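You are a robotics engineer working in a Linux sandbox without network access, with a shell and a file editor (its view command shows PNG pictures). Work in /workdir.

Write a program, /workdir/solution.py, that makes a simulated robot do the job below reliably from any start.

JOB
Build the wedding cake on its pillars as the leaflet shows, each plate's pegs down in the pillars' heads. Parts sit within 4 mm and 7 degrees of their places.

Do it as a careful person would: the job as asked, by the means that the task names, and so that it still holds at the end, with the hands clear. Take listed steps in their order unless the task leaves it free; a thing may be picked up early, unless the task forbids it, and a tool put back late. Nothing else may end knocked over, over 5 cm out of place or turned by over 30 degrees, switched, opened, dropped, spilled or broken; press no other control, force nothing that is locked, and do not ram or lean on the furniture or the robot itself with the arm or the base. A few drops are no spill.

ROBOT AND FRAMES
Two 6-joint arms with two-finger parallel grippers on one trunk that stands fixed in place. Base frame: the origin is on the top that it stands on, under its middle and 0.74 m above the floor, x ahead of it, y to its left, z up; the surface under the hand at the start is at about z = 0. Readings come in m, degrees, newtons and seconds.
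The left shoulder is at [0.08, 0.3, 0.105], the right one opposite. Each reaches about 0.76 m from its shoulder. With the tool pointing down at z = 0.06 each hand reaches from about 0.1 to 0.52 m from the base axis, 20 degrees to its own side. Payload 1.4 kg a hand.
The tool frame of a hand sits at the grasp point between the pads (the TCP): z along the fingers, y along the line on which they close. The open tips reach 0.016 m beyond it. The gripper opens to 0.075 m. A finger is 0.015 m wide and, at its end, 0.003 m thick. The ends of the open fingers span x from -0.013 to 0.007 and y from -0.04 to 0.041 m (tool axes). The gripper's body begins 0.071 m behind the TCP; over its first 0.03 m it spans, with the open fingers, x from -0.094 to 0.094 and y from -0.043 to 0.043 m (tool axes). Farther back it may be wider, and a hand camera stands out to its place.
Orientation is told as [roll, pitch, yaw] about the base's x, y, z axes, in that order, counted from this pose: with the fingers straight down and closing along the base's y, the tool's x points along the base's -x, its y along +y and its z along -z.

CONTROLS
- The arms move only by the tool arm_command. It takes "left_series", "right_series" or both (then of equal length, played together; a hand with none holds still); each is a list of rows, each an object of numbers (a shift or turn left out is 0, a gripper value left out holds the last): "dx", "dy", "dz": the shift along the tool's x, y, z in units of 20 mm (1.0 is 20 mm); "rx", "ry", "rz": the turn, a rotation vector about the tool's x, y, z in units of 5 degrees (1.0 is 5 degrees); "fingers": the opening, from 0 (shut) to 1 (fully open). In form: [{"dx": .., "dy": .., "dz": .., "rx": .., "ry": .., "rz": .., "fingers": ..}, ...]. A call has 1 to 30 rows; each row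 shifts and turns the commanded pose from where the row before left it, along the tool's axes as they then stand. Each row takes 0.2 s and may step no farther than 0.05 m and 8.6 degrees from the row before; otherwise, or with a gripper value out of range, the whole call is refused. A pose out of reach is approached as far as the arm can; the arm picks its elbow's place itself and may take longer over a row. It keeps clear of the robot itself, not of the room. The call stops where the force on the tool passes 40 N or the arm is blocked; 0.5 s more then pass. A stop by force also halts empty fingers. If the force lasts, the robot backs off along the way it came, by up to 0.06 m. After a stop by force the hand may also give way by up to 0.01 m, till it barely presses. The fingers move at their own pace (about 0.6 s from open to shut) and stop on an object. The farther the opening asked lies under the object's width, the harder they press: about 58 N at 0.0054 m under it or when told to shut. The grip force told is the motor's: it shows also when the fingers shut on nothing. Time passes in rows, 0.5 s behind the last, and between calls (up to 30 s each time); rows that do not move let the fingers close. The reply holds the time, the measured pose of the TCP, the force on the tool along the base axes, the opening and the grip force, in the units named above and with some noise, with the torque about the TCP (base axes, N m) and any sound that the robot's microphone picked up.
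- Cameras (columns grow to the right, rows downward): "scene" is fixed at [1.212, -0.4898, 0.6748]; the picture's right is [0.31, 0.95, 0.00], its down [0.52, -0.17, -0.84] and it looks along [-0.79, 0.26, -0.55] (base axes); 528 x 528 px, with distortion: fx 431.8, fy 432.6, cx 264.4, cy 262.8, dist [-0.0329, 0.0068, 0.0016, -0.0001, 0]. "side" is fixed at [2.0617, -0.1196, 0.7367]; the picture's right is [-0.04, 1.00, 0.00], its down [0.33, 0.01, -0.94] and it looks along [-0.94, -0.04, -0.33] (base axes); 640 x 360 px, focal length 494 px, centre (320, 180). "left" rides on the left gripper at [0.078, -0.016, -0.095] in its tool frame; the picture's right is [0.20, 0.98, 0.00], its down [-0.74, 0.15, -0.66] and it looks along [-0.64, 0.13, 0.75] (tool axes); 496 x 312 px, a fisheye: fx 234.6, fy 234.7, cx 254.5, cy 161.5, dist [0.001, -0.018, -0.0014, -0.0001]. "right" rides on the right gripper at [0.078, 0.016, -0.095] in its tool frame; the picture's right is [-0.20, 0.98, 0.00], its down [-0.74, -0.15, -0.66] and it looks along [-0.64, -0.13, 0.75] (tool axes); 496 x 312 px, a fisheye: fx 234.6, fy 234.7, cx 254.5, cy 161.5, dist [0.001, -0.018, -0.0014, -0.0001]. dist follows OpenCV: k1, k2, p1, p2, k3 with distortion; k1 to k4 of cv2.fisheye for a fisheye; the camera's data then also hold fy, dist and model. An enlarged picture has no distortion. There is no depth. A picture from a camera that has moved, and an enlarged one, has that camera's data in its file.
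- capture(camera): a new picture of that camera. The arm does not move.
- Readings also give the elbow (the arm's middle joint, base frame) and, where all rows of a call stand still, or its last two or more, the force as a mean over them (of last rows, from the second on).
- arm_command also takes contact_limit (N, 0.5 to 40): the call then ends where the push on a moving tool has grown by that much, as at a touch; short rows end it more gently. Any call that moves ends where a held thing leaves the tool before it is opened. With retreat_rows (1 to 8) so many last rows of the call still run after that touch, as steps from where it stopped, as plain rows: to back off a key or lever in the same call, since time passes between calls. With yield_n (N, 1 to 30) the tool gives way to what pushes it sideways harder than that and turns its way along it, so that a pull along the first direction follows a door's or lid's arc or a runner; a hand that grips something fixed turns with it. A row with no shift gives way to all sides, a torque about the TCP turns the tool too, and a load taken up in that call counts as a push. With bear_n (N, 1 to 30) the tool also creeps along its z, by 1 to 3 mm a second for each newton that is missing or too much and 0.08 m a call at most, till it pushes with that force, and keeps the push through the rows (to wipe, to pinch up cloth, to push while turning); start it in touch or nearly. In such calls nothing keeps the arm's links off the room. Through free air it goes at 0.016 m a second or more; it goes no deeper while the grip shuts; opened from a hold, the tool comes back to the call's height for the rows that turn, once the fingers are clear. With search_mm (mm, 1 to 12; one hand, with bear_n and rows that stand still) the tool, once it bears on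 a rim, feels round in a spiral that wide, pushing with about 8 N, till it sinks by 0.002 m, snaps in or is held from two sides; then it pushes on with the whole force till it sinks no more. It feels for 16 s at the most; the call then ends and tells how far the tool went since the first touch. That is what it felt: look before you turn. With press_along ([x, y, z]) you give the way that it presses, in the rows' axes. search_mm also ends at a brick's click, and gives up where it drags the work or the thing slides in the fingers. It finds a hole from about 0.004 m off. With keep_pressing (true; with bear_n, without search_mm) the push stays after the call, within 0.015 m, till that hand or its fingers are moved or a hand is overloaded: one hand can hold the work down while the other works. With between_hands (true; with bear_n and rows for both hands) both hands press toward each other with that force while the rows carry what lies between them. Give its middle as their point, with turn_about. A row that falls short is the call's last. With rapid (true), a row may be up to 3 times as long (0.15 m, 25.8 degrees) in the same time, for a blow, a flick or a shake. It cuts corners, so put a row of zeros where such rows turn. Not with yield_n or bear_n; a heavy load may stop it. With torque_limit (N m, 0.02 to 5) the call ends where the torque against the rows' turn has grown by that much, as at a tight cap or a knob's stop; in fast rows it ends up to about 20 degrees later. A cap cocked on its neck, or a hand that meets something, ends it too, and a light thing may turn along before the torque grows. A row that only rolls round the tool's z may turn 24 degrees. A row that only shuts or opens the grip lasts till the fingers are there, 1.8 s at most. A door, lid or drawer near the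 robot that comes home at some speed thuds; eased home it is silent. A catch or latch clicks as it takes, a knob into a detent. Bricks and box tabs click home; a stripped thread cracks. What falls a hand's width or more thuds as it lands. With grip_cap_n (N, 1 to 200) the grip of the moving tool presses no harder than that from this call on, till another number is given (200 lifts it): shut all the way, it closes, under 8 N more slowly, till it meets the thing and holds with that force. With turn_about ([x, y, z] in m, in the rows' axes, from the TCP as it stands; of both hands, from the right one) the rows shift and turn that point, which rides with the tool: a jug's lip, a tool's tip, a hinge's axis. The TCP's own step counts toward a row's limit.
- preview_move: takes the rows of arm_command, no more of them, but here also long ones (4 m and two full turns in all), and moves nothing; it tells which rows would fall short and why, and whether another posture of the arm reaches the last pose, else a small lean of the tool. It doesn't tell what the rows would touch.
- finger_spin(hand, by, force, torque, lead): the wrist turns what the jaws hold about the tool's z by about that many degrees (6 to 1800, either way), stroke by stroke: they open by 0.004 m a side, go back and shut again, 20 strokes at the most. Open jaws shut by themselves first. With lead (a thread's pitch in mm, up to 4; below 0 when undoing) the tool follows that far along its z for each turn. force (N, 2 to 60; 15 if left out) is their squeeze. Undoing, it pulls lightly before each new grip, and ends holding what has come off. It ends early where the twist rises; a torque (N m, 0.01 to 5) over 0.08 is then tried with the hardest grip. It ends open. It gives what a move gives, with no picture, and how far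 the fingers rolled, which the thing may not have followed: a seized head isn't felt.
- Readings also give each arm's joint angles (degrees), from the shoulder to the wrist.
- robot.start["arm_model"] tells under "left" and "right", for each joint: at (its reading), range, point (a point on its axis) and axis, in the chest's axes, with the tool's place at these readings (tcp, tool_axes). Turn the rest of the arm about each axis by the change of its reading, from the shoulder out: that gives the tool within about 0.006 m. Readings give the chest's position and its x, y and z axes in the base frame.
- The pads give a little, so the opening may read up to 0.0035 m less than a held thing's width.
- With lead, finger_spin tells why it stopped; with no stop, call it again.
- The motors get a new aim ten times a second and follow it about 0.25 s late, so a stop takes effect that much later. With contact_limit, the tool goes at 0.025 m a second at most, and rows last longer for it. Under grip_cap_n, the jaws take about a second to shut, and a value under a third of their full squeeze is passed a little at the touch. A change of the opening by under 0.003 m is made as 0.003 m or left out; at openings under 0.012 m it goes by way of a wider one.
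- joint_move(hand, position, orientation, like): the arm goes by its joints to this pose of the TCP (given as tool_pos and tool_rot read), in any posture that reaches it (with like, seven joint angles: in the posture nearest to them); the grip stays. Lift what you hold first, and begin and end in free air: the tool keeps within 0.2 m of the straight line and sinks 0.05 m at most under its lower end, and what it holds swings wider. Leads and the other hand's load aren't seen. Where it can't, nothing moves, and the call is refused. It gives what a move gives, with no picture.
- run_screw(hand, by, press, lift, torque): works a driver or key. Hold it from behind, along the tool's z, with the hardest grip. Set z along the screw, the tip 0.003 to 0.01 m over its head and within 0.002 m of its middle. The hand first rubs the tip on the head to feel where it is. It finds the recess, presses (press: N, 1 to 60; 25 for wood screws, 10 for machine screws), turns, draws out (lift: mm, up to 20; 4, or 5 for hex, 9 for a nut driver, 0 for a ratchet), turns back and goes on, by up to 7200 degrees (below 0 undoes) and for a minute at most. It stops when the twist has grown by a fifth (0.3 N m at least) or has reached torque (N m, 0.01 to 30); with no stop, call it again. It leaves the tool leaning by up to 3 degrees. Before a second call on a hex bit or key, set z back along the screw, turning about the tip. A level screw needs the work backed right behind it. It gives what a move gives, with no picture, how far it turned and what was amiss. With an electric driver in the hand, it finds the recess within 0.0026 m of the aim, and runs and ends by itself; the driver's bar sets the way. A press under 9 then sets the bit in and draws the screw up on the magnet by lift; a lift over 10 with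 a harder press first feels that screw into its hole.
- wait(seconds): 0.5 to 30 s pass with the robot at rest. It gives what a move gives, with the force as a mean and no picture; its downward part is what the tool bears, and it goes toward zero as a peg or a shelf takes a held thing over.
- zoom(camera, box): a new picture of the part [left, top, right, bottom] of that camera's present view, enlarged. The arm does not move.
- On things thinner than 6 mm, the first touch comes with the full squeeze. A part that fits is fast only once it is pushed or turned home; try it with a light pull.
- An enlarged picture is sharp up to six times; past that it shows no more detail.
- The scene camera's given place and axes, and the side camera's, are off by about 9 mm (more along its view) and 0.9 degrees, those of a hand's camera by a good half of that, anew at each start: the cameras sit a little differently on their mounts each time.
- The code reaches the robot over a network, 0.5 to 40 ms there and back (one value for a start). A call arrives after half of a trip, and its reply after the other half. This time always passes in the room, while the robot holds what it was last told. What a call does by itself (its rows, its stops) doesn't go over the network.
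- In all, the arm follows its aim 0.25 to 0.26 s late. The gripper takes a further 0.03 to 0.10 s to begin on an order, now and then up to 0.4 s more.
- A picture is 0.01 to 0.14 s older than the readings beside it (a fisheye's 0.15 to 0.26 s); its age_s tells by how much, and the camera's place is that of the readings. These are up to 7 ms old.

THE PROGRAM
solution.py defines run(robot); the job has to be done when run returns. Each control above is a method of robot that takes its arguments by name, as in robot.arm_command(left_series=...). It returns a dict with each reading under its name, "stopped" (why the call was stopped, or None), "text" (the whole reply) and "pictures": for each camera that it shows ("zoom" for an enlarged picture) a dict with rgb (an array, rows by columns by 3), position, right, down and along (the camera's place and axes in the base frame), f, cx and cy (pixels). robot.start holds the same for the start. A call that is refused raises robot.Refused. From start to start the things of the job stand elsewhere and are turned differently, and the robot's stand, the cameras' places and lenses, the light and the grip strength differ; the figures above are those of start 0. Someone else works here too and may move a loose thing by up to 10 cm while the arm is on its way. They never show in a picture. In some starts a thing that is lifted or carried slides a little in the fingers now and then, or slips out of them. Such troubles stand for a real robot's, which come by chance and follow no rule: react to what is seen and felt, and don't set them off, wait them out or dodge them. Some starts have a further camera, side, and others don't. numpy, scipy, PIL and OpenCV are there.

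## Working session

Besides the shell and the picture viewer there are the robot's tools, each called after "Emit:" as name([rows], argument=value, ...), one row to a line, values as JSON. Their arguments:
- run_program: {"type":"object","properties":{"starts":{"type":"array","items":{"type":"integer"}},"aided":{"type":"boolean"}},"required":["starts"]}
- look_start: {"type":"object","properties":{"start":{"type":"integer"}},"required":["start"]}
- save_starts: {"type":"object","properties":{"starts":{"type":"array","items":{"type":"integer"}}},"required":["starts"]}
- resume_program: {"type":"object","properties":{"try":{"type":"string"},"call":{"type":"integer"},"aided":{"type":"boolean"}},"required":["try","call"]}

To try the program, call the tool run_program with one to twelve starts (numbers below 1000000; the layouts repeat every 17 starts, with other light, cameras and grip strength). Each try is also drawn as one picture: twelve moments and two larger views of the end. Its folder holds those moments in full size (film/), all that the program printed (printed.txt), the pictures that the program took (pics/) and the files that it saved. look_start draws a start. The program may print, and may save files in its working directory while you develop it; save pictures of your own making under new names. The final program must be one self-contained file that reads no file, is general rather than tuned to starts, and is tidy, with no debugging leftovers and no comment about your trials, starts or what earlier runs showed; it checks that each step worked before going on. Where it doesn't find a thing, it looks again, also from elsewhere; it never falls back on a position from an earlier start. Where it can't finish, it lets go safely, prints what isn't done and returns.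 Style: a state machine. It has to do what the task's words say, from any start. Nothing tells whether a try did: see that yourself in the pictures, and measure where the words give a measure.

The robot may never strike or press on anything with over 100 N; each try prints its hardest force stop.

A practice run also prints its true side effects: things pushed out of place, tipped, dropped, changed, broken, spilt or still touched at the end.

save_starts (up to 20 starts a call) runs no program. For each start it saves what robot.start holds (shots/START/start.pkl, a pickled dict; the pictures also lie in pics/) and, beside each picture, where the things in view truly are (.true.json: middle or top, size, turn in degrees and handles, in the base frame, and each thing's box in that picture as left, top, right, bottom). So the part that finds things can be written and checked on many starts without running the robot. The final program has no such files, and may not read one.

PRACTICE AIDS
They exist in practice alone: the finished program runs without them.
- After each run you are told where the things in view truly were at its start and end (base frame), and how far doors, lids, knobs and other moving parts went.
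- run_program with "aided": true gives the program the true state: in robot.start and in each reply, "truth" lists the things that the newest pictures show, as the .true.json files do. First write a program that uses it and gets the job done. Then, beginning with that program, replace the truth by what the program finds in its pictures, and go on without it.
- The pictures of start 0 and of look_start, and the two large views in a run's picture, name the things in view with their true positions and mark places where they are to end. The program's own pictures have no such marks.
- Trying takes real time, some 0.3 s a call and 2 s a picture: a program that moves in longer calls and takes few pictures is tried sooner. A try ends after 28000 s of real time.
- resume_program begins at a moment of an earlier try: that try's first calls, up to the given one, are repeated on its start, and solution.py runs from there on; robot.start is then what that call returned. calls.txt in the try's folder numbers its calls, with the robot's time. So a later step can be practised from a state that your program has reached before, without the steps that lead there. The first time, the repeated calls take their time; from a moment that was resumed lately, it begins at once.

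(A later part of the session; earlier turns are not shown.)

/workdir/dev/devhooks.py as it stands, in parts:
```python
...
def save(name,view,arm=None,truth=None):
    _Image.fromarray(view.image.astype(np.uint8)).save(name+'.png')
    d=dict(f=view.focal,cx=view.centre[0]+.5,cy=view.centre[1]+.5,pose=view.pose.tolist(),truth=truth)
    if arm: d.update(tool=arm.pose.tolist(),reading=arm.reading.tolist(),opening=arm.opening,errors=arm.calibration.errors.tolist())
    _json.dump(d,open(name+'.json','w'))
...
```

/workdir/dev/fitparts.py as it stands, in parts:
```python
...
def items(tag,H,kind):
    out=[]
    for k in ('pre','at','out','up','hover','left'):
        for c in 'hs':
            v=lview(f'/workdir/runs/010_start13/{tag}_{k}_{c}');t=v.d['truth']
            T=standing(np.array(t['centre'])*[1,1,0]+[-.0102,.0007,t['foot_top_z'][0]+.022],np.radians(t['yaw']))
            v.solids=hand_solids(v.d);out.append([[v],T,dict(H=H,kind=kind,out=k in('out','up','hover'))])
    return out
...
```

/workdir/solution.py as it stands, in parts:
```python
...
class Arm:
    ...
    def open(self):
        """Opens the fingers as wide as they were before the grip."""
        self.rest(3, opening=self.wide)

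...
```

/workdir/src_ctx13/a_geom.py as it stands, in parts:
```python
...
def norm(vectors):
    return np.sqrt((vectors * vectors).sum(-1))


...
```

Emit:
run_program(starts=[1021,1022,1023,1024,1025,1026,1027,1028,1029,1030,1031,1032], aided=false)

```text
start 1021: the program ran to its end; ended at 883 s after 760 calls; force stops 0; side effects: none; picture: runs/038_start1021/film.png
truly, at the start (base frame, m): bottom cake tier middle [0.359, -0.142, 0.036], turned 130.0 degrees; middle cake tier middle [0.613, -0.281, 0.034], turned 140.0 degrees; top cake tier middle [0.444, -0.372, 0.031], turned 137.0 degrees; tall cake pillar middle [0.254, 0.025, 0.048], turned -47.0 degrees; tall cake pillar middle [0.212, 0.069, 0.048], turned -47.0 degrees; tall cake pillar middle [0.171, 0.112, 0.048], turned -47.0 degrees; short cake pillar middle [0.297, 0.066, 0.04], turned -47.0 degrees; short cake pillar middle [0.256, 0.11, 0.04], turned -47.0 degrees; short cake pillar middle [0.215, 0.153, 0.04], turned -47.0 degrees; rose posy middle [0.182, -0.044, 0.04], turned -37.0 degrees; heart topper middle [0.109, 0.01, 0.048], turned 143.0 degrees; pillar block middle [0.234, 0.089, 0.016], turned 133.0 degrees; leaflet middle [0.388, -0.64, 0.133], turned 122.0 degrees; trimmings block middle [0.146, -0.017, 0.016], turned 143.0 degrees
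truly, at the end (base frame, m): bottom cake tier middle [0.359, -0.142, 0.036], turned 130.0 degrees; middle cake tier middle [0.36, -0.142, 0.15], turned 130.0 degrees; top cake tier middle [0.361, -0.14, 0.242], turned -110.0 degrees; tall cake pillar middle [0.35, -0.087, 0.089], turned -49.0 degrees; tall cake pillar middle [0.317, -0.177, 0.089], turned -91.0 degrees; tall cake pillar middle [0.411, -0.16, 0.089], turned -92.0 degrees; short cake pillar middle [0.334, -0.163, 0.192], turned -81.0 degrees; short cake pillar middle [0.393, -0.153, 0.192], turned -91.0 degrees; short cake pillar middle [0.355, -0.108, 0.192], turned -80.0 degrees; rose posy middle [0.359, -0.142, 0.081], turned -80.0 degrees; heart topper middle [0.36, -0.141, 0.289], turned -50.0 degrees; pillar block middle [0.234, 0.089, 0.016], turned 133.0 degrees
The cake is built.

start 1022: the program ran to its end; ended at 878 s after 776 calls; force stops 0; side effects: none; picture: runs/038_start1022/film.png
truly, at the start (base frame, m): bottom cake tier middle [0.383, -0.16, 0.036], turned 138.0 degrees; middle cake tier middle [0.63, -0.297, 0.034], turned 134.0 degrees; top cake tier middle [0.473, -0.422, 0.031], turned 110.0 degrees; tall cake pillar middle [0.3, 0.046, 0.048], turned -29.0 degrees; tall cake pillar middle [0.247, 0.075, 0.048], turned -29.0 degrees; tall cake pillar middle [0.195, 0.105, 0.048], turned -29.0 degrees; short cake pillar middle [0.329, 0.099, 0.04], turned -29.0 degrees; short cake pillar middle [0.277, 0.128, 0.04], turned -29.0 degrees; short cake pillar middle [0.224, 0.157, 0.04], turned -29.0 degrees; rose posy middle [0.146, -0.155, 0.04], turned -46.0 degrees; heart topper middle [0.084, -0.09, 0.048], turned 134.0 degrees; pillar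 block middle [0.262, 0.102, 0.016], turned 151.0 degrees; leaflet middle [0.294, -0.558, 0.133], turned 144.0 degrees; trimmings block middle [0.115, -0.123, 0.016], turned 134.0 degrees
truly, at the end (base frame, m): bottom cake tier middle [0.383, -0.16, 0.036], turned 138.0 degrees; middle cake tier middle [0.383, -0.161, 0.15], turned 138.0 degrees; top cake tier middle [0.383, -0.159, 0.242], turned -102.0 degrees; tall cake pillar middle [0.366, -0.107, 0.089], turned -52.0 degrees; tall cake pillar middle [0.436, -0.172, 0.089], turned -72.0 degrees; tall cake pillar middle [0.346, -0.201, 0.089], turned -83.0 degrees; short cake pillar middle [0.373, -0.128, 0.192], turned -51.0 degrees; short cake pillar middle [0.416, -0.167, 0.192], turned -72.0 degrees; short cake pillar middle [0.36, -0.186, 0.192], turned -82.0 degrees; rose posy middle [0.383, -0.16, 0.081], turned -32.0 degrees; heart topper middle [0.383, -0.159, 0.289], turned -42.0 degrees; leaflet middle [0.294, -0.558, 0.133], turned 144.0 degrees; pillar block middle [0.262, 0.102, 0.016], turned 151.0 degrees
The cake is built.

start 1023: the program ran to its end; ended at 909 s after 796 calls; force stops 0; side effects: none; picture: runs/038_start1023/film.png
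truly, at the start (base frame, m): bottom cake tier middle [0.351, -0.162, 0.036], turned 135.0 degrees; middle cake tier middle [0.604, -0.277, 0.034], turned 132.0 degrees; top cake tier middle [0.458, -0.389, 0.031], turned 130.0 degrees; tall cake pillar middle [0.264, 0.035, 0.048], turned -38.0 degrees; tall cake pillar middle [0.217, 0.072, 0.048], turned -38.0 degrees; tall cake pillar middle [0.169, 0.109, 0.048], turned -38.0 degrees; short cake pillar middle [0.301, 0.083, 0.04], turned -38.0 degrees; short cake pillar middle [0.253, 0.12, 0.04], turned -38.0 degrees; short cake pillar middle [0.206, 0.156, 0.04], turned -38.0 degrees; rose posy middle [0.144, -0.016, 0.04], turned -65.0 degrees; heart topper middle [0.105, 0.066, 0.048], turned 115.0 degrees; pillar block middle [0.235, 0.096, 0.016], turned 142.0 degrees; leaflet middle [0.398, -0.591, 0.133], turned 134.0 degrees; trimmings block middle [0.124, 0.025, 0.016], turned 115.0 degrees
truly, at the end (base frame, m): bottom cake tier middle [0.351, -0.162, 0.036], turned 135.0 degrees; middle cake tier middle [0.351, -0.163, 0.15], turned 135.0 degrees; top cake tier middle [0.353, -0.162, 0.242], turned -105.0 degrees; tall cake pillar middle [0.404, -0.176, 0.089], turned -88.0 degrees; tall cake pillar middle [0.338, -0.109, 0.089], turned -34.0 degrees; tall cake pillar middle [0.313, -0.201, 0.089], turned -86.0 degrees; short cake pillar middle [0.385, -0.172, 0.192], turned -76.0 degrees; short cake pillar middle [0.328, -0.186, 0.192], turned -87.0 degrees; short cake pillar middle [0.343, -0.13, 0.192], turned -83.0 degrees; rose posy middle [0.351, -0.162, 0.081], turned -114.0 degrees; heart topper middle [0.353, -0.162, 0.289], turned -45.0 degrees; leaflet middle [0.398, -0.591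, 0.133], turned 134.0 degrees
The cake is built.

start 1024: the program ran to its end; ended at 832 s after 743 calls; force stops 0; side effects: none; picture: runs/038_start1024/film.png
truly, at the start (base frame, m): bottom cake tier middle [0.404, -0.15, 0.036], turned 146.0 degrees; middle cake tier middle [0.646, -0.333, 0.034], turned 135.0 degrees; top cake tier middle [0.476, -0.414, 0.031], turned 136.0 degrees; tall cake pillar middle [0.258, 0.009, 0.048], turned -53.0 degrees; tall cake pillar middle [0.222, 0.057, 0.048], turned -53.0 degrees; tall cake pillar middle [0.185, 0.105, 0.048], turned -53.0 degrees; short cake pillar middle [0.306, 0.046, 0.04], turned -53.0 degrees; short cake pillar middle [0.269, 0.093, 0.04], turned -53.0 degrees; short cake pillar middle [0.233, 0.141, 0.04], turned -53.0 degrees; rose posy middle [0.193, -0.081, 0.04], turned -29.0 degrees; heart topper middle [0.114, -0.037, 0.048], turned 151.0 degrees; leaflet middle [0.292, -0.536, 0.133], turned 121.0 degrees; pillar block middle [0.245, 0.075, 0.016], turned 127.0 degrees; trimmings block middle [0.154, -0.059, 0.016], turned 151.0 degrees
truly, at the end (base frame, m): bottom cake tier middle [0.404, -0.15, 0.036], turned 146.0 degrees; middle cake tier middle [0.405, -0.15, 0.15], turned 146.0 degrees; top cake tier middle [0.404, -0.15, 0.242], turned -94.0 degrees; tall cake pillar middle [0.373, -0.195, 0.089], turned -84.0 degrees; tall cake pillar middle [0.38, -0.1, 0.089], turned -54.0 degrees; tall cake pillar middle [0.459, -0.154, 0.089], turned -101.0 degrees; short cake pillar middle [0.39, -0.12, 0.192], turned -84.0 degrees; short cake pillar middle [0.439, -0.152, 0.192], turned -94.0 degrees; short cake pillar middle [0.386, -0.179,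 0.192], turned -95.0 degrees; rose posy middle [0.404, -0.15, 0.081], turned -64.0 degrees; heart topper middle [0.404, -0.15, 0.289], turned -33.0 degrees; leaflet middle [0.292, -0.536, 0.133], turned 121.0 degrees
The cake is built.

start 1025: the program ran to its end; ended at 875 s after 809 calls; force stops 0; side effects: none; picture: runs/038_start1025/film.png
truly, at the start (base frame, m): bottom cake tier middle [0.368, -0.205, 0.036], turned 132.0 degrees; middle cake tier middle [0.655, -0.324, 0.034], turned 142.0 degrees; top cake tier middle [0.482, -0.439, 0.031], turned 127.0 degrees; tall cake pillar middle [0.261, 0.009, 0.048], turned -48.0 degrees; tall cake pillar middle [0.221, 0.053, 0.048], turned -48.0 degrees; tall cake pillar middle [0.18, 0.097, 0.048], turned -48.0 degrees; short cake pillar middle [0.305, 0.049, 0.04], turned -48.0 degrees; short cake pillar middle [0.265, 0.093, 0.04], turned -48.0 degrees; short cake pillar middle [0.225, 0.138, 0.04], turned -48.0 degrees; rose posy middle [0.165, -0.115, 0.04], turned -71.0 degrees; heart topper middle [0.136, -0.03, 0.048], turned 109.0 degrees; leaflet middle [0.284, -0.515, 0.133], turned 139.0 degrees; pillar block middle [0.243, 0.073, 0.016], turned 132.0 degrees; trimmings block middle [0.15, -0.073, 0.016], turned 109.0 degrees
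truly, at the end (base frame, m): bottom cake tier middle [0.368, -0.205, 0.036], turned 132.0 degrees; middle cake tier middle [0.367, -0.205, 0.15], turned -107.0 degrees; top cake tier middle [0.365, -0.205, 0.242], turned -106.0 degrees; tall cake pillar middle [0.327, -0.242, 0.089], turned -105.0 degrees; tall cake pillar middle [0.356, -0.151, 0.089], turned -88.0 degrees; tall cake pillar middle [0.42, -0.222, 0.089], turned -106.0 degrees; short cake pillar middle [0.399, -0.215, 0.192], turned -86.0 degrees; short cake pillar middle [0.342, -0.229, 0.192], turned -99.0 degrees; short cake pillar middle [0.359, -0.172, 0.192], turned -90.0 degrees; rose posy middle [0.368, -0.205, 0.081], turned -98.0 degrees; heart topper middle [0.365, -0.205, 0.289], turned -46.0 degrees; leaflet middle [0.284, -0.515, 0.133], turned 139.0 degrees
The cake is built.

start 1026: the program ran to its end; ended at 864 s after 738 calls; force stops 0; side effects: none; picture: runs/038_start1026/film.png
truly, at the start (base frame, m): bottom cake tier middle [0.38, -0.164, 0.036], turned 130.0 degrees; middle cake tier middle [0.647, -0.323, 0.034], turned 125.0 degrees; top cake tier middle [0.466, -0.398, 0.031], turned 140.0 degrees; tall cake pillar middle [0.254, 0.032, 0.048], turned -59.0 degrees; tall cake pillar middle [0.223, 0.084, 0.048], turned -59.0 degrees; tall cake pillar middle [0.192, 0.136, 0.048], turned -59.0 degrees; short cake pillar middle [0.305, 0.063, 0.04], turned -59.0 degrees; short cake pillar middle [0.275, 0.115, 0.04], turned -59.0 degrees; short cake pillar middle [0.244, 0.166, 0.04], turned -59.0 degrees; rose posy middle [0.146, -0.111, 0.04], turned -57.0 degrees; heart topper middle [0.097, -0.036, 0.048], turned 123.0 degrees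; pillar block middle [0.249, 0.099, 0.016], turned 121.0 degrees; leaflet middle [0.367, -0.613, 0.133], turned 131.0 degrees; trimmings block middle [0.121, -0.073, 0.016], turned 123.0 degrees
truly, at the end (base frame, m): bottom cake tier middle [0.38, -0.164, 0.036], turned 130.0 degrees; middle cake tier middle [0.381, -0.164, 0.15], turned 131.0 degrees; top cake tier middle [0.38, -0.164, 0.242], turned -109.0 degrees; tall cake pillar middle [0.37, -0.11, 0.089], turned -82.0 degrees; tall cake pillar middle [0.432, -0.183, 0.089], turned -99.0 degrees; tall cake pillar middle [0.338, -0.2, 0.089], turned -110.0 degrees; short cake pillar middle [0.413, -0.176, 0.192], turned -89.0 degrees; short cake pillar middle [0.355, -0.187, 0.192], turned -93.0 degrees; short cake pillar middle [0.374, -0.131, 0.192], turned -91.0 degrees; rose posy middle [0.38, -0.164, 0.081], turned -80.0 degrees; heart topper middle [0.379, -0.164, 0.289], turned -48.0 degrees
The cake is built.

start 1027: the program ran to its end; ended at 820 s after 706 calls; force stops 0; side effects: none; picture: runs/038_start1027/film.png
truly, at the start (base frame, m): bottom cake tier middle [0.355, -0.19, 0.036], turned 142.0 degrees; middle cake tier middle [0.624, -0.309, 0.034], turned 138.0 degrees; top cake tier middle [0.487, -0.421, 0.031], turned 142.0 degrees; tall cake pillar middle [0.284, 0.044, 0.048], turned -29.0 degrees; tall cake pillar middle [0.232, 0.073, 0.048], turned -29.0 degrees; tall cake pillar middle [0.179, 0.102, 0.048], turned -29.0 degrees; short cake pillar middle [0.313, 0.097, 0.04], turned -29.0 degrees; short cake pillar middle [0.261, 0.126, 0.04], turned -29.0 degrees; short cake pillar middle [0.208, 0.155, 0.04], turned -29.0 degrees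; rose posy middle [0.195, -0.057, 0.04], turned -18.0 degrees; heart topper middle [0.11, -0.029, 0.048], turned 162.0 degrees; pillar block middle [0.246, 0.099, 0.016], turned 151.0 degrees; leaflet middle [0.252, -0.543, 0.133], turned 133.0 degrees; trimmings block middle [0.153, -0.043, 0.016], turned 162.0 degrees
truly, at the end (base frame, m): bottom cake tier middle [0.355, -0.19, 0.036], turned 142.0 degrees; middle cake tier middle [0.356, -0.19, 0.15], turned -99.0 degrees; top cake tier middle [0.355, -0.19, 0.242], turned 141.0 degrees; tall cake pillar middle [0.335, -0.139, 0.089], turned -48.0 degrees; tall cake pillar middle [0.41, -0.197, 0.089], turned -78.0 degrees; tall cake pillar middle [0.321, -0.233, 0.089], turned -78.0 degrees; short cake pillar middle [0.344, -0.158, 0.192], turned -69.0 degrees; short cake pillar middle [0.389, -0.195, 0.192], turned -69.0 degrees; short cake pillar middle [0.334, -0.217, 0.192], turned -91.0 degrees; rose posy middle [0.355, -0.19, 0.081], turned -54.0 degrees; heart topper middle [0.355, -0.189, 0.289], turned -39.0 degrees; leaflet middle [0.252, -0.543, 0.133], turned 133.0 degrees
Trouble in NUDGE: the top tier has been moved.
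The cake is built.

start 1028: the program ran to its end; ended at 855 s after 764 calls; force stops 0; side effects: none; picture: runs/038_start1028/film.png
truly, at the start (base frame, m): bottom cake tier middle [0.378, -0.184, 0.036], turned 133.0 degrees; middle cake tier middle [0.66, -0.328, 0.034], turned 143.0 degrees; top cake tier middle [0.452, -0.443, 0.031], turned 146.0 degrees; tall cake pillar middle [0.315, 0.025, 0.048], turned -35.0 degrees; tall cake pillar middle [0.266, 0.06, 0.048], turned -35.0 degrees; tall cake pillar middle [0.217, 0.094, 0.048], turned -35.0 degrees; short cake pillar middle [0.35, 0.074, 0.04], turned -35.0 degrees; short cake pillar middle [0.301, 0.109, 0.04], turned -35.0 degrees; short cake pillar middle [0.252, 0.143, 0.04], turned -35.0 degrees; rose posy middle [0.162, -0.153, 0.04], turned -27.0 degrees; heart topper middle [0.082, -0.112, 0.048], turned 153.0 degrees; pillar block middle [0.283, 0.084, 0.016], turned 145.0 degrees; trimmings block middle [0.122, -0.133, 0.016], turned 153.0 degrees; leaflet middle [0.315, -0.64, 0.133], turned 139.0 degrees
truly, at the end (base frame, m): bottom cake tier middle [0.378, -0.184, 0.036], turned 133.0 degrees; middle cake tier middle [0.377, -0.183, 0.15], turned 133.0 degrees; top cake tier middle [0.377, -0.184, 0.242], turned -107.0 degrees; tall cake pillar middle [0.43, -0.201, 0.089], turned -77.0 degrees; tall cake pillar middle [0.366, -0.131, 0.089], turned -37.0 degrees; tall cake pillar middle [0.338, -0.221, 0.089], turned -106.0 degrees; short cake pillar middle [0.409, -0.193, 0.192], turned -78.0 degrees; short cake pillar middle [0.37, -0.15, 0.192], turned -67.0 degrees; short cake pillar middle [0.352, -0.207, 0.192], turned -89.0 degrees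; rose posy middle [0.378, -0.184, 0.081], turned 14.0 degrees; heart topper middle [0.377, -0.184, 0.289], turned -46.0 degrees
The cake is built.

start 1029: the program ran to its end; ended at 910 s after 781 calls; force stops 0; side effects: none; picture: runs/038_start1029/film.png
truly, at the start (base frame, m): bottom cake tier middle [0.412, -0.123, 0.036], turned 131.0 degrees; middle cake tier middle [0.602, -0.278, 0.034], turned 139.0 degrees; top cake tier middle [0.446, -0.407, 0.031], turned 114.0 degrees; tall cake pillar middle [0.258, 0.038, 0.048], turned -58.0 degrees; tall cake pillar middle [0.226, 0.088, 0.048], turned -58.0 degrees; tall cake pillar middle [0.194, 0.139, 0.048], turned -58.0 degrees; short cake pillar middle [0.308, 0.07, 0.04], turned -58.0 degrees; short cake pillar middle [0.276, 0.12, 0.04], turned -58.0 degrees; short cake pillar middle [0.244, 0.171, 0.04], turned -58.0 degrees; rose posy middle [0.222, -0.193, 0.04], turned -49.0 degrees; heart topper middle [0.162, -0.125, 0.048], turned 131.0 degrees; pillar block middle [0.251, 0.104, 0.016], turned 122.0 degrees; trimmings block middle [0.192, -0.159, 0.016], turned 131.0 degrees; leaflet middle [0.336, -0.629, 0.133], turned 121.0 degrees
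truly, at the end (base frame, m): bottom cake tier middle [0.412, -0.123, 0.036], turned 131.0 degrees; middle cake tier middle [0.413, -0.123, 0.15], turned 132.0 degrees; top cake tier middle [0.414, -0.122, 0.242], turned -108.0 degrees; tall cake pillar middle [0.401, -0.069, 0.089], turned -78.0 degrees; tall cake pillar middle [0.465, -0.141, 0.089], turned -98.0 degrees; tall cake pillar middle [0.371, -0.16, 0.089], turned -108.0 degrees; short cake pillar middle [0.446, -0.133, 0.192], turned -89.0 degrees; short cake pillar middle [0.388, -0.146, 0.192], turned -91.0 degrees; short cake pillar middle [0.406, -0.089, 0.192], turned -98.0 degrees; rose posy middle [0.412, -0.123, 0.081], turned -19.0 degrees; heart topper middle [0.415, -0.121, 0.289], turned -47.0 degrees; trimmings block middle [0.192, -0.159, 0.016], turned 131.0 degrees
The cake is built.

start 1030: the program ran to its end; ended at 876 s after 767 calls; force stops 0; side effects: none; picture: runs/038_start1030/film.png
truly, at the start (base frame, m): bottom cake tier middle [0.379, -0.162, 0.036], turned 133.0 degrees; middle cake tier middle [0.635, -0.338, 0.034], turned 138.0 degrees; top cake tier middle [0.467, -0.43, 0.031], turned 136.0 degrees; tall cake pillar middle [0.248, 0.036, 0.048], turned -62.0 degrees; tall cake pillar middle [0.22, 0.089, 0.048], turned -62.0 degrees; tall cake pillar middle [0.192, 0.142, 0.048], turned -62.0 degrees; short cake pillar middle [0.301, 0.064, 0.04], turned -62.0 degrees; short cake pillar middle [0.273, 0.117, 0.04], turned -62.0 degrees; short cake pillar middle [0.245, 0.17, 0.04], turned -62.0 degrees; rose posy middle [0.193, -0.078, 0.04], turned -60.0 degrees; heart topper middle [0.148, 0.0, 0.048], turned 120.0 degrees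; pillar block middle [0.246, 0.103, 0.016], turned 118.0 degrees; leaflet middle [0.39, -0.628, 0.133], turned 133.0 degrees; trimmings block middle [0.171, -0.039, 0.016], turned 120.0 degrees
truly, at the end (base frame, m): bottom cake tier middle [0.379, -0.162, 0.036], turned 133.0 degrees; middle cake tier middle [0.38, -0.163, 0.15], turned 133.0 degrees; top cake tier middle [0.38, -0.161, 0.242], turned -107.0 degrees; tall cake pillar middle [0.431, -0.178, 0.089], turned -106.0 degrees; tall cake pillar middle [0.339, -0.2, 0.089], turned -98.0 degrees; tall cake pillar middle [0.367, -0.108, 0.089], turned -97.0 degrees; short cake pillar middle [0.413, -0.172, 0.192], turned -86.0 degrees; short cake pillar middle [0.373, -0.129, 0.192], turned -106.0 degrees; short cake pillar middle [0.356, -0.185, 0.192], turned -108.0 degrees; rose posy middle [0.379, -0.163, 0.081], turned -104.0 degrees; heart topper middle [0.38, -0.161, 0.289], turned -46.0 degrees
The cake is built.

start 1031: the program ran to its end; ended at 881 s after 785 calls; force stops 0; side effects: none; picture: runs/038_start1031/film.png
truly, at the start (base frame, m): bottom cake tier middle [0.406, -0.145, 0.036], turned 133.0 degrees; middle cake tier middle [0.609, -0.298, 0.034], turned 136.0 degrees; top cake tier middle [0.505, -0.431, 0.031], turned 131.0 degrees; tall cake pillar middle [0.27, 0.036, 0.048], turned -47.0 degrees; tall cake pillar middle [0.229, 0.08, 0.048], turned -47.0 degrees; tall cake pillar middle [0.187, 0.124, 0.048], turned -47.0 degrees; short cake pillar middle [0.313, 0.077, 0.04], turned -47.0 degrees; short cake pillar middle [0.272, 0.121, 0.04], turned -47.0 degrees; short cake pillar middle [0.231, 0.165, 0.04], turned -47.0 degrees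; rose posy middle [0.166, -0.062, 0.04], turned -71.0 degrees; heart topper middle [0.136, 0.023, 0.048], turned 109.0 degrees; pillar block middle [0.25, 0.101, 0.016], turned 133.0 degrees; leaflet middle [0.305, -0.57, 0.133], turned 148.0 degrees; trimmings block middle [0.151, -0.019, 0.016], turned 109.0 degrees
truly, at the end (base frame, m): bottom cake tier middle [0.406, -0.145, 0.036], turned 133.0 degrees; middle cake tier middle [0.407, -0.145, 0.15], turned 133.0 degrees; top cake tier middle [0.405, -0.145, 0.242], turned -107.0 degrees; tall cake pillar middle [0.394, -0.091, 0.089], turned -69.0 degrees; tall cake pillar middle [0.365, -0.182, 0.089], turned -88.0 degrees; tall cake pillar middle [0.458, -0.162, 0.089], turned -95.0 degrees; short cake pillar middle [0.382, -0.169, 0.192], turned -78.0 degrees; short cake pillar middle [0.439, -0.156, 0.192], turned -87.0 degrees; short cake pillar middle [0.399, -0.112, 0.192], turned -97.0 degrees; rose posy middle [0.406, -0.145, 0.081], turned -109.0 degrees; heart topper middle [0.405, -0.145, 0.289], turned -46.0 degrees; leaflet middle [0.305, -0.57, 0.133], turned 148.0 degrees; pillar block middle [0.25, 0.101, 0.016], turned 133.0 degrees
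The cake is built.

start 1032: the program ran to its end; ended at 854 s after 739 calls; force stops 0; side effects: none; picture: runs/038_start1032/film.png
truly, at the start (base frame, m): bottom cake tier middle [0.343, -0.127, 0.036], turned 140.0 degrees; middle cake tier middle [0.583, -0.271, 0.034], turned 132.0 degrees; top cake tier middle [0.378, -0.421, 0.031], turned 131.0 degrees; tall cake pillar middle [0.266, 0.052, 0.048], turned -36.0 degrees; tall cake pillar middle [0.218, 0.088, 0.048], turned -36.0 degrees; tall cake pillar middle [0.169, 0.123, 0.048], turned -36.0 degrees; short cake pillar middle [0.301, 0.101, 0.04], turned -36.0 degrees; short cake pillar middle [0.253, 0.136, 0.04], turned -36.0 degrees; short cake pillar middle [0.205, 0.172, 0.04], turned -36.0 degrees; rose posy middle [0.158, -0.026, 0.04], turned -59.0 degrees; heart topper middle [0.112, 0.052, 0.048], turned 121.0 degrees; pillar block middle [0.235, 0.112, 0.016], turned 144.0 degrees; leaflet middle [0.286, -0.641, 0.133], turned 136.0 degrees; trimmings block middle [0.135, 0.013, 0.016], turned 121.0 degrees
truly, at the end (base frame, m): bottom cake tier middle [0.343, -0.127, 0.036], turned 140.0 degrees; middle cake tier middle [0.343, -0.127, 0.15], turned 139.0 degrees; top cake tier middle [0.343, -0.126, 0.242], turned -100.0 degrees; tall cake pillar middle [0.306, -0.168, 0.089], turned -71.0 degrees; tall cake pillar middle [0.397, -0.137, 0.089], turned -81.0 degrees; tall cake pillar middle [0.325, -0.075, 0.089], turned -69.0 degrees; short cake pillar middle [0.322, -0.153, 0.192], turned -83.0 degrees; short cake pillar middle [0.377, -0.133, 0.192], turned -82.0 degrees; short cake pillar middle [0.332, -0.095, 0.192], turned -72.0 degrees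; rose posy middle [0.342, -0.127, 0.081], turned -104.0 degrees; heart topper middle [0.344, -0.125, 0.289], turned -40.0 degrees
The cake is built.
```

```bash
cd /workdir; ls runs/038_start1021 runs/038_start1021/film; cat runs/038_start10*/printed.txt | sort | uniq -c; python3 - <<'E'
import numpy as np
D={
1021:([.359,-.142,130],[.36,-.142,130],[.361,-.14,-110],[[.35,-.087],[.317,-.177],[.411,-.16]],[[.334,-.163],[.393,-.153],[.355,-.108]],[.359,-.142],[.36,-.141,-50]),
1022:([.383,-.16,138],[.383,-.161,138],[.383,-.159,-102],[[.366,-.107],[.436,-.172],[.346,-.201]],[[.373,-.128],[.416,-.167],[.36,-.186]],[.383,-.16],[.383,-.159,-42]),
1023:([.351,-.162,135],[.351,-.163,135],[.353,-.162,-105],[[.404,-.176],[.338,-.109],[.313,-.201]],[[.385,-.172],[.328,-.186],[.343,-.13]],[.351,-.162],[.353,-.162,-45]),
1024:([.404,-.15,146],[.405,-.15,146],[.404,-.15,-94],[[.373,-.195],[.38,-.1],[.459,-.154]],[[.39,-.12],[.439,-.152],[.386,-.179]],[.404,-.15],[.404,-.15,-33]),
1025:([.368,-.205,132],[.367,-.205,-107],[.365,-.205,-106],[[.327,-.242],[.356,-.151],[.42,-.222]],[[.399,-.215],[.342,-.229],[.359,-.172]],[.368,-.205],[.365,-.205,-46]),
1026:([.38,-.164,130],[.381,-.164,131],[.38,-.164,-109],[[.37,-.11],[.432,-.183],[.338,-.2]],[[.413,-.176],[.355,-.187],[.374,-.131]],[.38,-.164],[.379,-.164,-48]),
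1027:([.355,-.19,142],[.356,-.19,-99],[.355,-.19,141],[[.335,-.139],[.41,-.197],[.321,-.233]],[[.344,-.158],[.389,-.195],[.334,-.217]],[.355,-.19],[.355,-.189,-39]),
1028:([.378,-.184,133],[.377,-.183,133],[.377,-.184,-107],[[.43,-.201],[.366,-.131],[.338,-.221]],[[.409,-.193],[.37,-.15],[.352,-.207]],[.378,-.184],[.377,-.184,-46]),
1029:([.412,-.123,131],[.413,-.123,132],[.414,-.122,-108],[[.401,-.069],[.465,-.141],[.371,-.16]],[[.446,-.133],[.388,-.146],[.406,-.089]],[.412,-.123],[.415,-.121,-47]),
1030:([.379,-.162,133],[.38,-.163,133],[.38,-.161,-107],[[.431,-.178],[.339,-.2],[.367,-.108]],[[.413,-.172],[.373,-.129],[.356,-.185]],[.379,-.163],[.38,-.161,-46]),
1031:([.406,-.145,133],[.407,-.145,133],[.405,-.145,-107],[[.394,-.091],[.365,-.182],[.458,-.162]],[[.382,-.169],[.439,-.156],[.399,-.112]],[.406,-.145],[.405,-.145,-46]),
1032:([.343,-.127,140],[.343,-.127,139],[.343,-.126,-100],[[.306,-.168],[.397,-.137],[.325,-.075]],[[.322,-.153],[.377,-.133],[.332,-.095]],[.342,-.127],[.344,-.125,-40]),
}
w=lambda a,p:(a+p/2)%p-p/2
def ring(pts,c,yaw,r):
    S=[np.array(c[:2])+r*np.array([np.cos(a),np.sin(a)]) for a in np.radians(yaw-30+np.array([0,120,240]))]
    return max(min(np.linalg.norm(np.array(p)-s) for s in S) for p in pts)*1e3
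for k,(b,m,t,T,S,p,h) in D.items():
    d=lambda x,y:np.hypot(x[0]-y[0],x[1]-y[1])*1e3
    print(k,'mid %.1f top %.1f (on mid %.1f) heart %.1f (on top %.1f) posy %.1f tall %.1f short %.1f | yaw mid %d top %d heart %d'%(d(m,b),d(t,b),d(t,m),d(h,b),d(h,t),d(p,b),ring(T,b,b[2],.055),ring(S,b,b[2],.034),w(m[2]-b[2],120),w(t[2]-b[2],120),w(h[2]-b[2],180)))
E
```

```text
runs/038_start1021:
calls.txt
film
film.png
pics
printed.txt
solution.py

runs/038_start1021/film:
00_0s.png
01_41s.png
02_73s.png
03_120s.png
04_154s.png
05_219s.png
06_276s.png
07_388s.png
08_482s.png
09_662s.png
10_775s.png
11_883s.png
     12 The cake is built.
      1 Trouble in NUDGE: the top tier has been moved.
1021 mid 1.0 top 2.8 (on mid 2.2) heart 1.4 (on top 1.4) posy 0.0 tall 1.0 short 2.1 | yaw mid 0 top 0 heart 0
1022 mid 1.0 top 1.0 (on mid 2.0) heart 1.0 (on top 0.0) posy 0.0 tall 1.0 short 0.8 | yaw mid 0 top 0 heart 0
1023 mid 1.0 top 2.0 (on mid 2.2) heart 2.0 (on top 0.0) posy 0.0 tall 1.2 short 1.7 | yaw mid 0 top 0 heart 0
1024 mid 1.0 top 0.0 (on mid 1.0) heart 0.0 (on top 0.0) posy 0.0 tall 0.6 short 1.3 | yaw mid 0 top 0 heart 1
1025 mid 1.0 top 3.0 (on mid 2.0) heart 3.0 (on top 0.0) posy 0.0 tall 0.6 short 1.9 | yaw mid 1 top 2 heart 2
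1026 mid 1.0 top 0.0 (on mid 1.0) heart 1.0 (on top 1.0) posy 0.0 tall 0.7 short 1.6 | yaw mid 1 top 1 heart 2
1027 mid 1.0 top 0.0 (on mid 1.0) heart 1.0 (on top 1.0) posy 0.0 tall 0.8 short 1.8 | yaw mid -1 top -1 heart -1
1028 mid 1.4 top 1.0 (on mid 1.0) heart 1.0 (on top 0.0) posy 0.0 tall 1.1 short 1.8 | yaw mid 0 top 0 heart 1
1029 mid 1.0 top 2.2 (on mid 1.4) heart 3.6 (on top 1.4) posy 0.0 tall 1.0 short 2.1 | yaw mid 1 top 1 heart 2
1030 mid 1.4 top 1.4 (on mid 2.0) heart 1.4 (on top 0.0) posy 1.0 tall 0.6 short 1.9 | yaw mid 0 top 0 heart 1
1031 mid 1.0 top 1.0 (on mid 2.0) heart 1.0 (on top 0.0) posy 0.0 tall 1.1 short 1.2 | yaw mid 0 top 0 heart 1
1032 mid 0.0 top 1.0 (on mid 1.0) heart 2.2 (on top 1.4) posy 1.0 tall 2.0 short 0.9 | yaw mid -1 top 0 heart 0
```

View /workdir/runs/038_start1029/film.png

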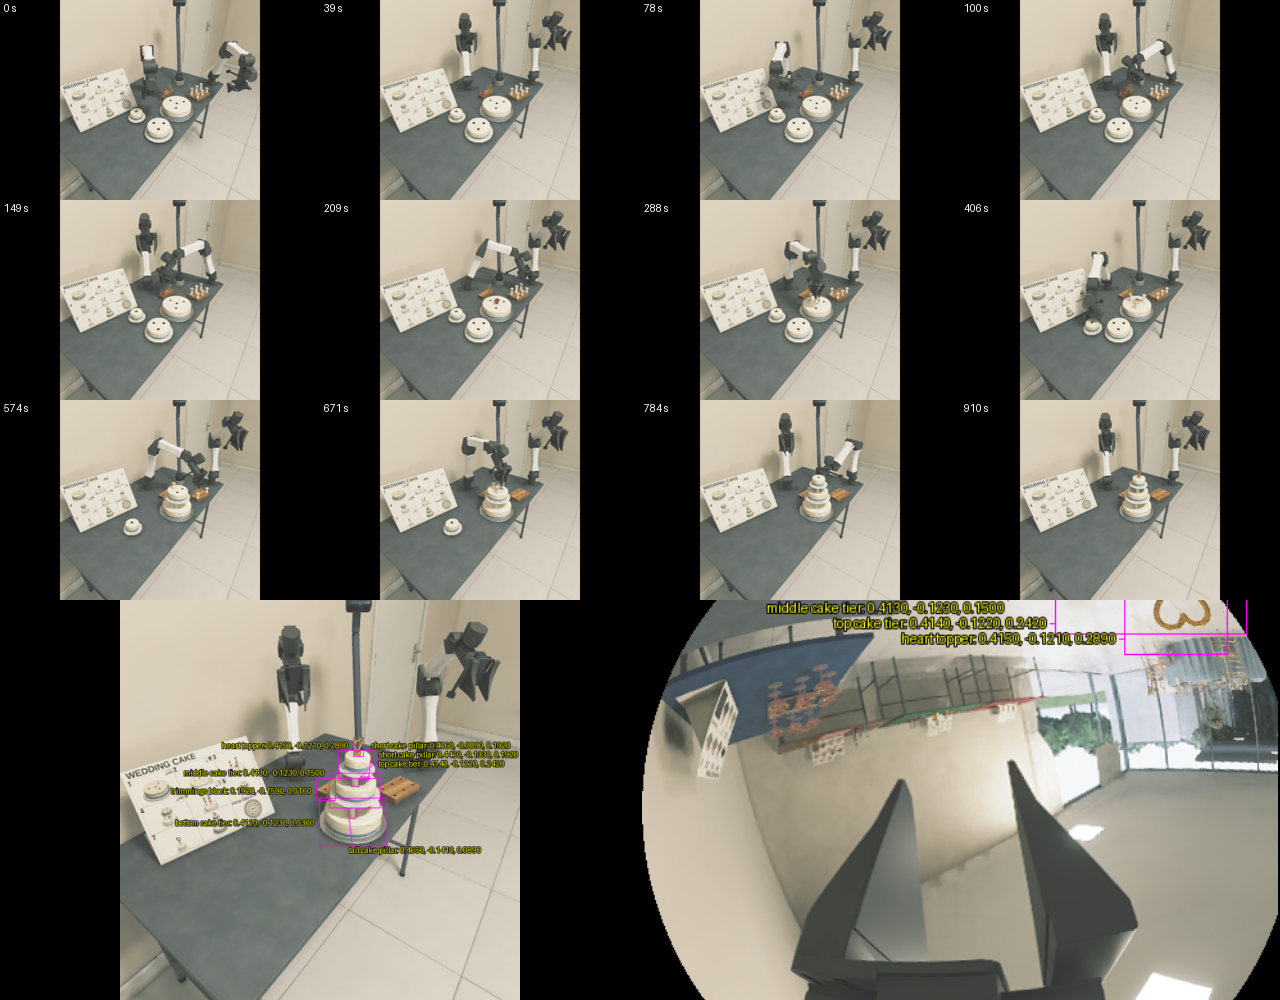

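```bash
cd /workdir; python3 - <<'E'
from PIL import Image, ImageDraw
import glob
M=Image.new('RGB',(4*330,3*400))
for i,d in enumerate(sorted(glob.glob('runs/038_start*'))):
    im=Image.open(sorted(glob.glob(d+'/film/11_*'))[0]).convert('RGB');W,H=im.size
    c=im.crop((int(W*.40),int(H*.25),int(W*.78),int(H*.71))).resize((330,400),Image.LANCZOS)
    ImageDraw.Draw(c).text((4,4),d[-4:],fill=(255,0,0));M.paste(c,(330*(i%4),400*(i//4)))
M.save('/tmp/ends038.png');print(im.size)
E
python3 - <<'E'
import ast,tokenize
src=open('/workdir/solution.py').read();T=ast.parse(src)
for n in ast.walk(T):
    if isinstance(n,(ast.Module,ast.ClassDef,ast.FunctionDef)) and ast.get_docstring(n): print(getattr(n,'lineno',0),' '.join(ast.get_docstring(n).split()))
E
```

```text
(640, 400)
0 Builds the tiered wedding cake that the leaflet shows. Things are located by matching the edges of their shapes in enlarged pictures, and the readings of both arms are calibrated on the bottom tier. Small parts are set into their sockets under the hand's camera. A tier is pinched by the rim of its plate and handed to the other arm, which can hold it level over the pillars. Poses are 4x4 matrices; lengths are in metres and angles in radians.
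27 A step did not go as planned and may be tried again.
84 Tool orientation with the fingers `tilt` off straight down, towards `azimuth`.
101 The tool's pose drawn back level along the fingers' heading.
106 The distance and the angle between two poses.
128 All combinations of the values, one array for each axis.
135 A box, or a cylinder along z, about the origin of its pose.
192 The least gap between each set of spheres and the solids.
217 Closed-form kinematics of an arm: a turret, three pitch joints, wrist yaw and roll.
314 Collects samples of the edges that a shape shows to an eye, in the shape's own frame.
392 The outline of the fingers' ends as the hand's camera sees it, in the tool's frame.
415 A way to grip a thing at a height on its axis, which comes to lie `depth` before the TCP. The spins are turns about that axis after which the thing ends up the same in the fingers.
429 A cake on its plate. The origin is below the middle, on the level that the tier stands on. Its pegs sink in by `depth`, and the fingers come off it when drawn back by `clear_off`.
483 A small part on a peg. The origin is where it rests on a socket's rim.
550 It is held by the faces of its wire, which turn it to lie flat between the fingers, or else by its foot.
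579 A wooden block with holes that the parts stand in.
603 A board that leans back from its lower edge.
634 An enlarged picture, its camera's pose, and the solids that may stand before a thing in it.
704 Scores the edges at the pose and at each of these shifts of it.
717 The best of the poses, each tried with each shift; those given lie well apart.
730 Shifts of up to `span` along the directions.
735 `count` edge samples of a shape were in view, the share `shown` of all; the share `support` of them was found.
746 Draws the shape onto the edges in the view; `spread` tells how far each freedom of its frame may stray.
770 Fits from one start after another until the match is good.
787 Turns a fit's misfit into standard deviations; `floor` is the least error of its position.
793 The errors of an arm's readings: of its camera's mount, its foot, and its joints' zeros and sag.
847 Calls the robot and keeps its latest readings.
861 Moves one arm. The poses given to it are true ones; it keeps track of the commanded pose.
1005 Takes enlarged pictures with a hand's camera or, where no arm is given, with the scene camera.
1045 A thing of the job. It rests by itself or goes along with its carrier, a thing or an arm.
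1090 The pose, if it is upright, moved along the line of sight until it is on the table.
1096 The pose turned about its axis by whole periods, so as to be turned most like the other.
1102 Goes through pairs of a view and a fit until a fit is good; gives the best pair.
1120 Keeps the poses of all things and finds them in pictures.
1326 Rates an arm's poses by the room round them, and finds clear ways between them.
1478 For each pose a path of two: the pose, and the one with the fingers drawn off a thing.
1483 How far above its seat a small part has to be let go, for the fingers to keep off the cake.
1488 The cost and the pose, in its carrier's frame, of the seat that a thing is best set into with this grip.
1507 The cost of the best seat, and more where it would suffer if the part sat a little askew in the fingers.
1516 The cost of coming down on a part with each of the grips.
1523 Chooses the arm, the part and the grip for a step with a small part. A fallen part goes first; where no grip on it suits the seat, it is at last taken with any grip, so as to be laid down another way.
1540 Chooses the first of the pinches that turn the seated heart to the front, one way round or the other.
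1556 With the lower fingertip on the table, the upper one just clears the plate.
1561 The tool's pose with one fingertip on the table under a tier's plate and the other at the cake. The fingers point past the tier's middle by `skew`, with their straight edges towards it.
1571 Poses on which a pinched tier is lifted while the hand comes level.
1579 Chooses from where to pinch a tier on the table, and how to lift it.
1597 Chooses a push with both fingertips on a loose tier's plate that makes room to pinch the wanted tier.
1621 The grips with a tier's plate flat between the fingers, each with its cost at the seat.
1628 The least room between two hands with these grips, also while either is drawn back.
1637 Chooses where the held tier is handed over, and the taker's grip.
1657 Chooses the arm and the grip for a tier that rests askew on its pillars or has fallen over.
1675 Gives the cost, the step and the seat for putting a held part into a free hole of a block.
1684 Chooses a free place on the table for what the hand holds. Gives the tool's pose at which the load touches it, and that from which the fingers leave: a tier is let down flat first.
1706 The cost of letting a small part go in these poses: it should lie down where it can be gripped well.
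1722 The state machine. Each state is the method of its name, which returns the next state.
163 Points round both ends.
247 Shoulder, elbow, forearm's end and wrist centre, and the frame that the hand rolls in.
260 Joint angles for the poses; NaN where the arm is too short.
277 The angle left to the nearest joint limit; below zero where the pose is out of reach.
281 Torques of the arm's own weight at its joints (N m), from rough masses.
291 Centres and radii for the links and for the hand without its fingers.
331 A colour border on a level face, or one that runs round an upright wall.
338 The silhouette of a cylinder's rounded upper (side 1) or lower (side -1) rim.
347 The two silhouette lines of an upright cylinder, or of a cone with another radius at its foot.
356 Both silhouettes of a round wire.
363 The silhouette of a ball's lower half.
370 The silhouette of a box, and if wanted the edges between the faces that it shows.
420 The tool's pose in the thing's frame.
448 The edges that look the same however the tier is turned.
470 The outline, and what tells how the tier is turned: its sockets, its garland and its pegs.
489 The first hold is for the upright part; one by the peg is added, which serves only to move it. Each of the ways it rests when fallen is a lean, a turn about its axis and the height of its middle.
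541 The green stem and, roughly, the red roses.
573 Its edges, with gold on their inner side.
655 Where the edge samples fall in the picture, and their unit normals there.
662 Which points lie in the picture with nothing in front of them.
672 The edge samples that a shape turns to the camera.
685 Searches along each normal; gives the offset of the best edge and its contrast.
811 The true poses of the tool at these joint readings.
815 The joint readings at which the tool truly has these poses; NaN where it is out of reach.
828 Notes how a thing with a known pose, or else the hand's own fingers, appeared in a view.
889 Whether the shut fingers have met something, of this width if one is given.
908 Runs through commanded poses, one row each.
929 Goes straight to a commanded pose, by at most `pace` metres a row.
935 Goes through sets of joint angles, with all joints turning evenly between them.
944 Goes straight to a pose, keeping the command's lead over the joints' friction.
948 Trims the command until the tool rests at the pose.
957 Goes through the poses, trimming at each, and comes to rest at the last.
964 Lets a load down through the poses, and stops before it would be pressed on anything.
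972 Feels for the table, glides just above it so as not to jam, and sets the fingertip down at the pose.
982 Opens the fingers as wide as they were before the grip.
986 Stops bearing a load that rests on something. To leave one that can slide in place, the command keeps its lead to the side.
1016 The part of a camera's whole picture that shows a ball, given in the camera's frame.
1073 For a while the thing stays where it is without counting as a part of its carrier.
1142 The thing and all that stands on it.
1149 Puts a thing on the table. Of the turns that look alike, it gets the one nearest to its last, or at first to that of the bottom tier, whose front is taken from the leaflet.
1157 The tiers and blocks that a small part may come to lie on.
1166 Puts a loose part into the hole that it is seen in, or else clear of what it lies on.
1180 Where something that falls from a point would strike first.
1185 The edges of a thing with all that stands on it.
1205 The view, with all other things set to hide this one.
1213 Whether a thing on the table shows in its place, or is too much hidden there to tell.
1219 The things on the table that the scene camera does not show where they are thought to be.
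1225 Looks for the thing within `span` of its pose, or of those given; gives the view and the fit.
1234 Measures a thing from one set of poses after another until the match is good.
1247 Searches all the table, or a part of it, for a thing that stands, or for a tier that may have fallen over; gives the view and the fit.
1269 Searches round a point for a part that has fallen over or into some hole; gives the view and the fit.
1286 Looks for a thing in the arm's fingers, where it may have slid or swung.
1299 Of the turns in which a tier looks the same from above, the one that suits its pegs.
1308 Corrects the scene camera's pose so that the tiers seen by it stand flat on the table.
1340 Points round what the hand holds, in the tool's frame.
1352 The room round the arm, the fingers and their load at each set of joint angles.
1357 The cost of each row of tool poses; the fingers may come close to the things in `work`.
1374 Sets of joint angles above the direct way; a load keeps the tilt it would have on that way.
1385 The shortest way to the joint angles, with as much room as can be had.
1422 Takes a hand that is close to something back, if it is empty, and up into free air.
1433 Postures, as unlike each other as can be, from which the hand's camera sees a point.
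1750 The first step that is not done, or else the last.
1769 Lifts both hands out of the view and levels the scene camera on the tiers.
1788 Brings one hand's camera after the other to places from which it sees a point; yields its arm.
1798 Ever wider searches for a thing on the table, at last with the hands' cameras.
1817 Parks the hands and finds anew whatever is not in its place.
1827 Looks at the bottom tier and at the fingers from many postures of one arm.
1856 Picks the state that carries the present step on from where it stands.
1871 Makes sure that nothing was moved while the hand was on its way.
1878 Moves a thing, with all that it stands on, to where the hand's camera sees it.
1901 Plans anew where a held tier's pegs prove to be turned otherwise than was thought.
1919 Brings the open fingers round a small part, guided by the hand's camera.
1931 Draws a small part out of its block, or lifts it from where it fell.
1943 Brings the fingers down to the table before a tier; gives the tool's pose, corrected by sight.
1955 Finds the flattest pinch on the next tier, after pushing a tier aside where that helps.
1965 Pushes a tier along the table by its plate.
1977 Pinches a tier's plate on the table and lifts it level.
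1995 Finds how a tier has come to lie in the fingers, and from its pegs how it is turned.
2006 Slides the fingers over the rim of a tier's plate that is off the table, and shuts them.
2017 Passes the tier to the other arm, which can hold it level above the cake.
2035 Holds the thing just above its seat, by what the hand's camera shows of both. A small part's pointed peg finds its own way in, so its last tries may be less exact.
2049 Carries the held thing over a seat, lines it up, lets it down and lets go.
2064 Sets the held thing in its place on the cake.
2073 Uses the play of a tier's pegs to bring it nearer to the axis of the whole cake. The aim lies a little beyond that, as the hand's camera sees the tier below somewhat too near.
2080 Whether a camera shows the thing in its place on its carrier; gives the pose seen, or None.
2092 Looks at a seated thing, and from elsewhere if need be; one that is not in its place counts as lost.
2101 Makes sure that the step has worked.
2115 Turns the heart in its socket towards the front, by shutting the fingers on it.
2127 Looks the finished cake over once the hands are clear.
2138 Notes what has left the fingers and takes the hands into free air.
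2146 Clears the hands and gives up the places of things that may have been disturbed.
2155 Places where a fallen part may be: where it was lost, where the scene camera shows its like, and round.
2166 Looks for a thing that has left the fingers or is not in its seat.
2185 Pushes a fallen tier that lies too low for a fingertip to get under its plate, and looks for it anew.
2195 Lifts a tier that has come to rest askew on its pillars, or has fallen over.
2205 Puts a small part back into a block, from which it can be taken with a better grip.
2213 Lays what a hand holds on a free part of the table.
2230 Lets go safely and tells what is not done.
```

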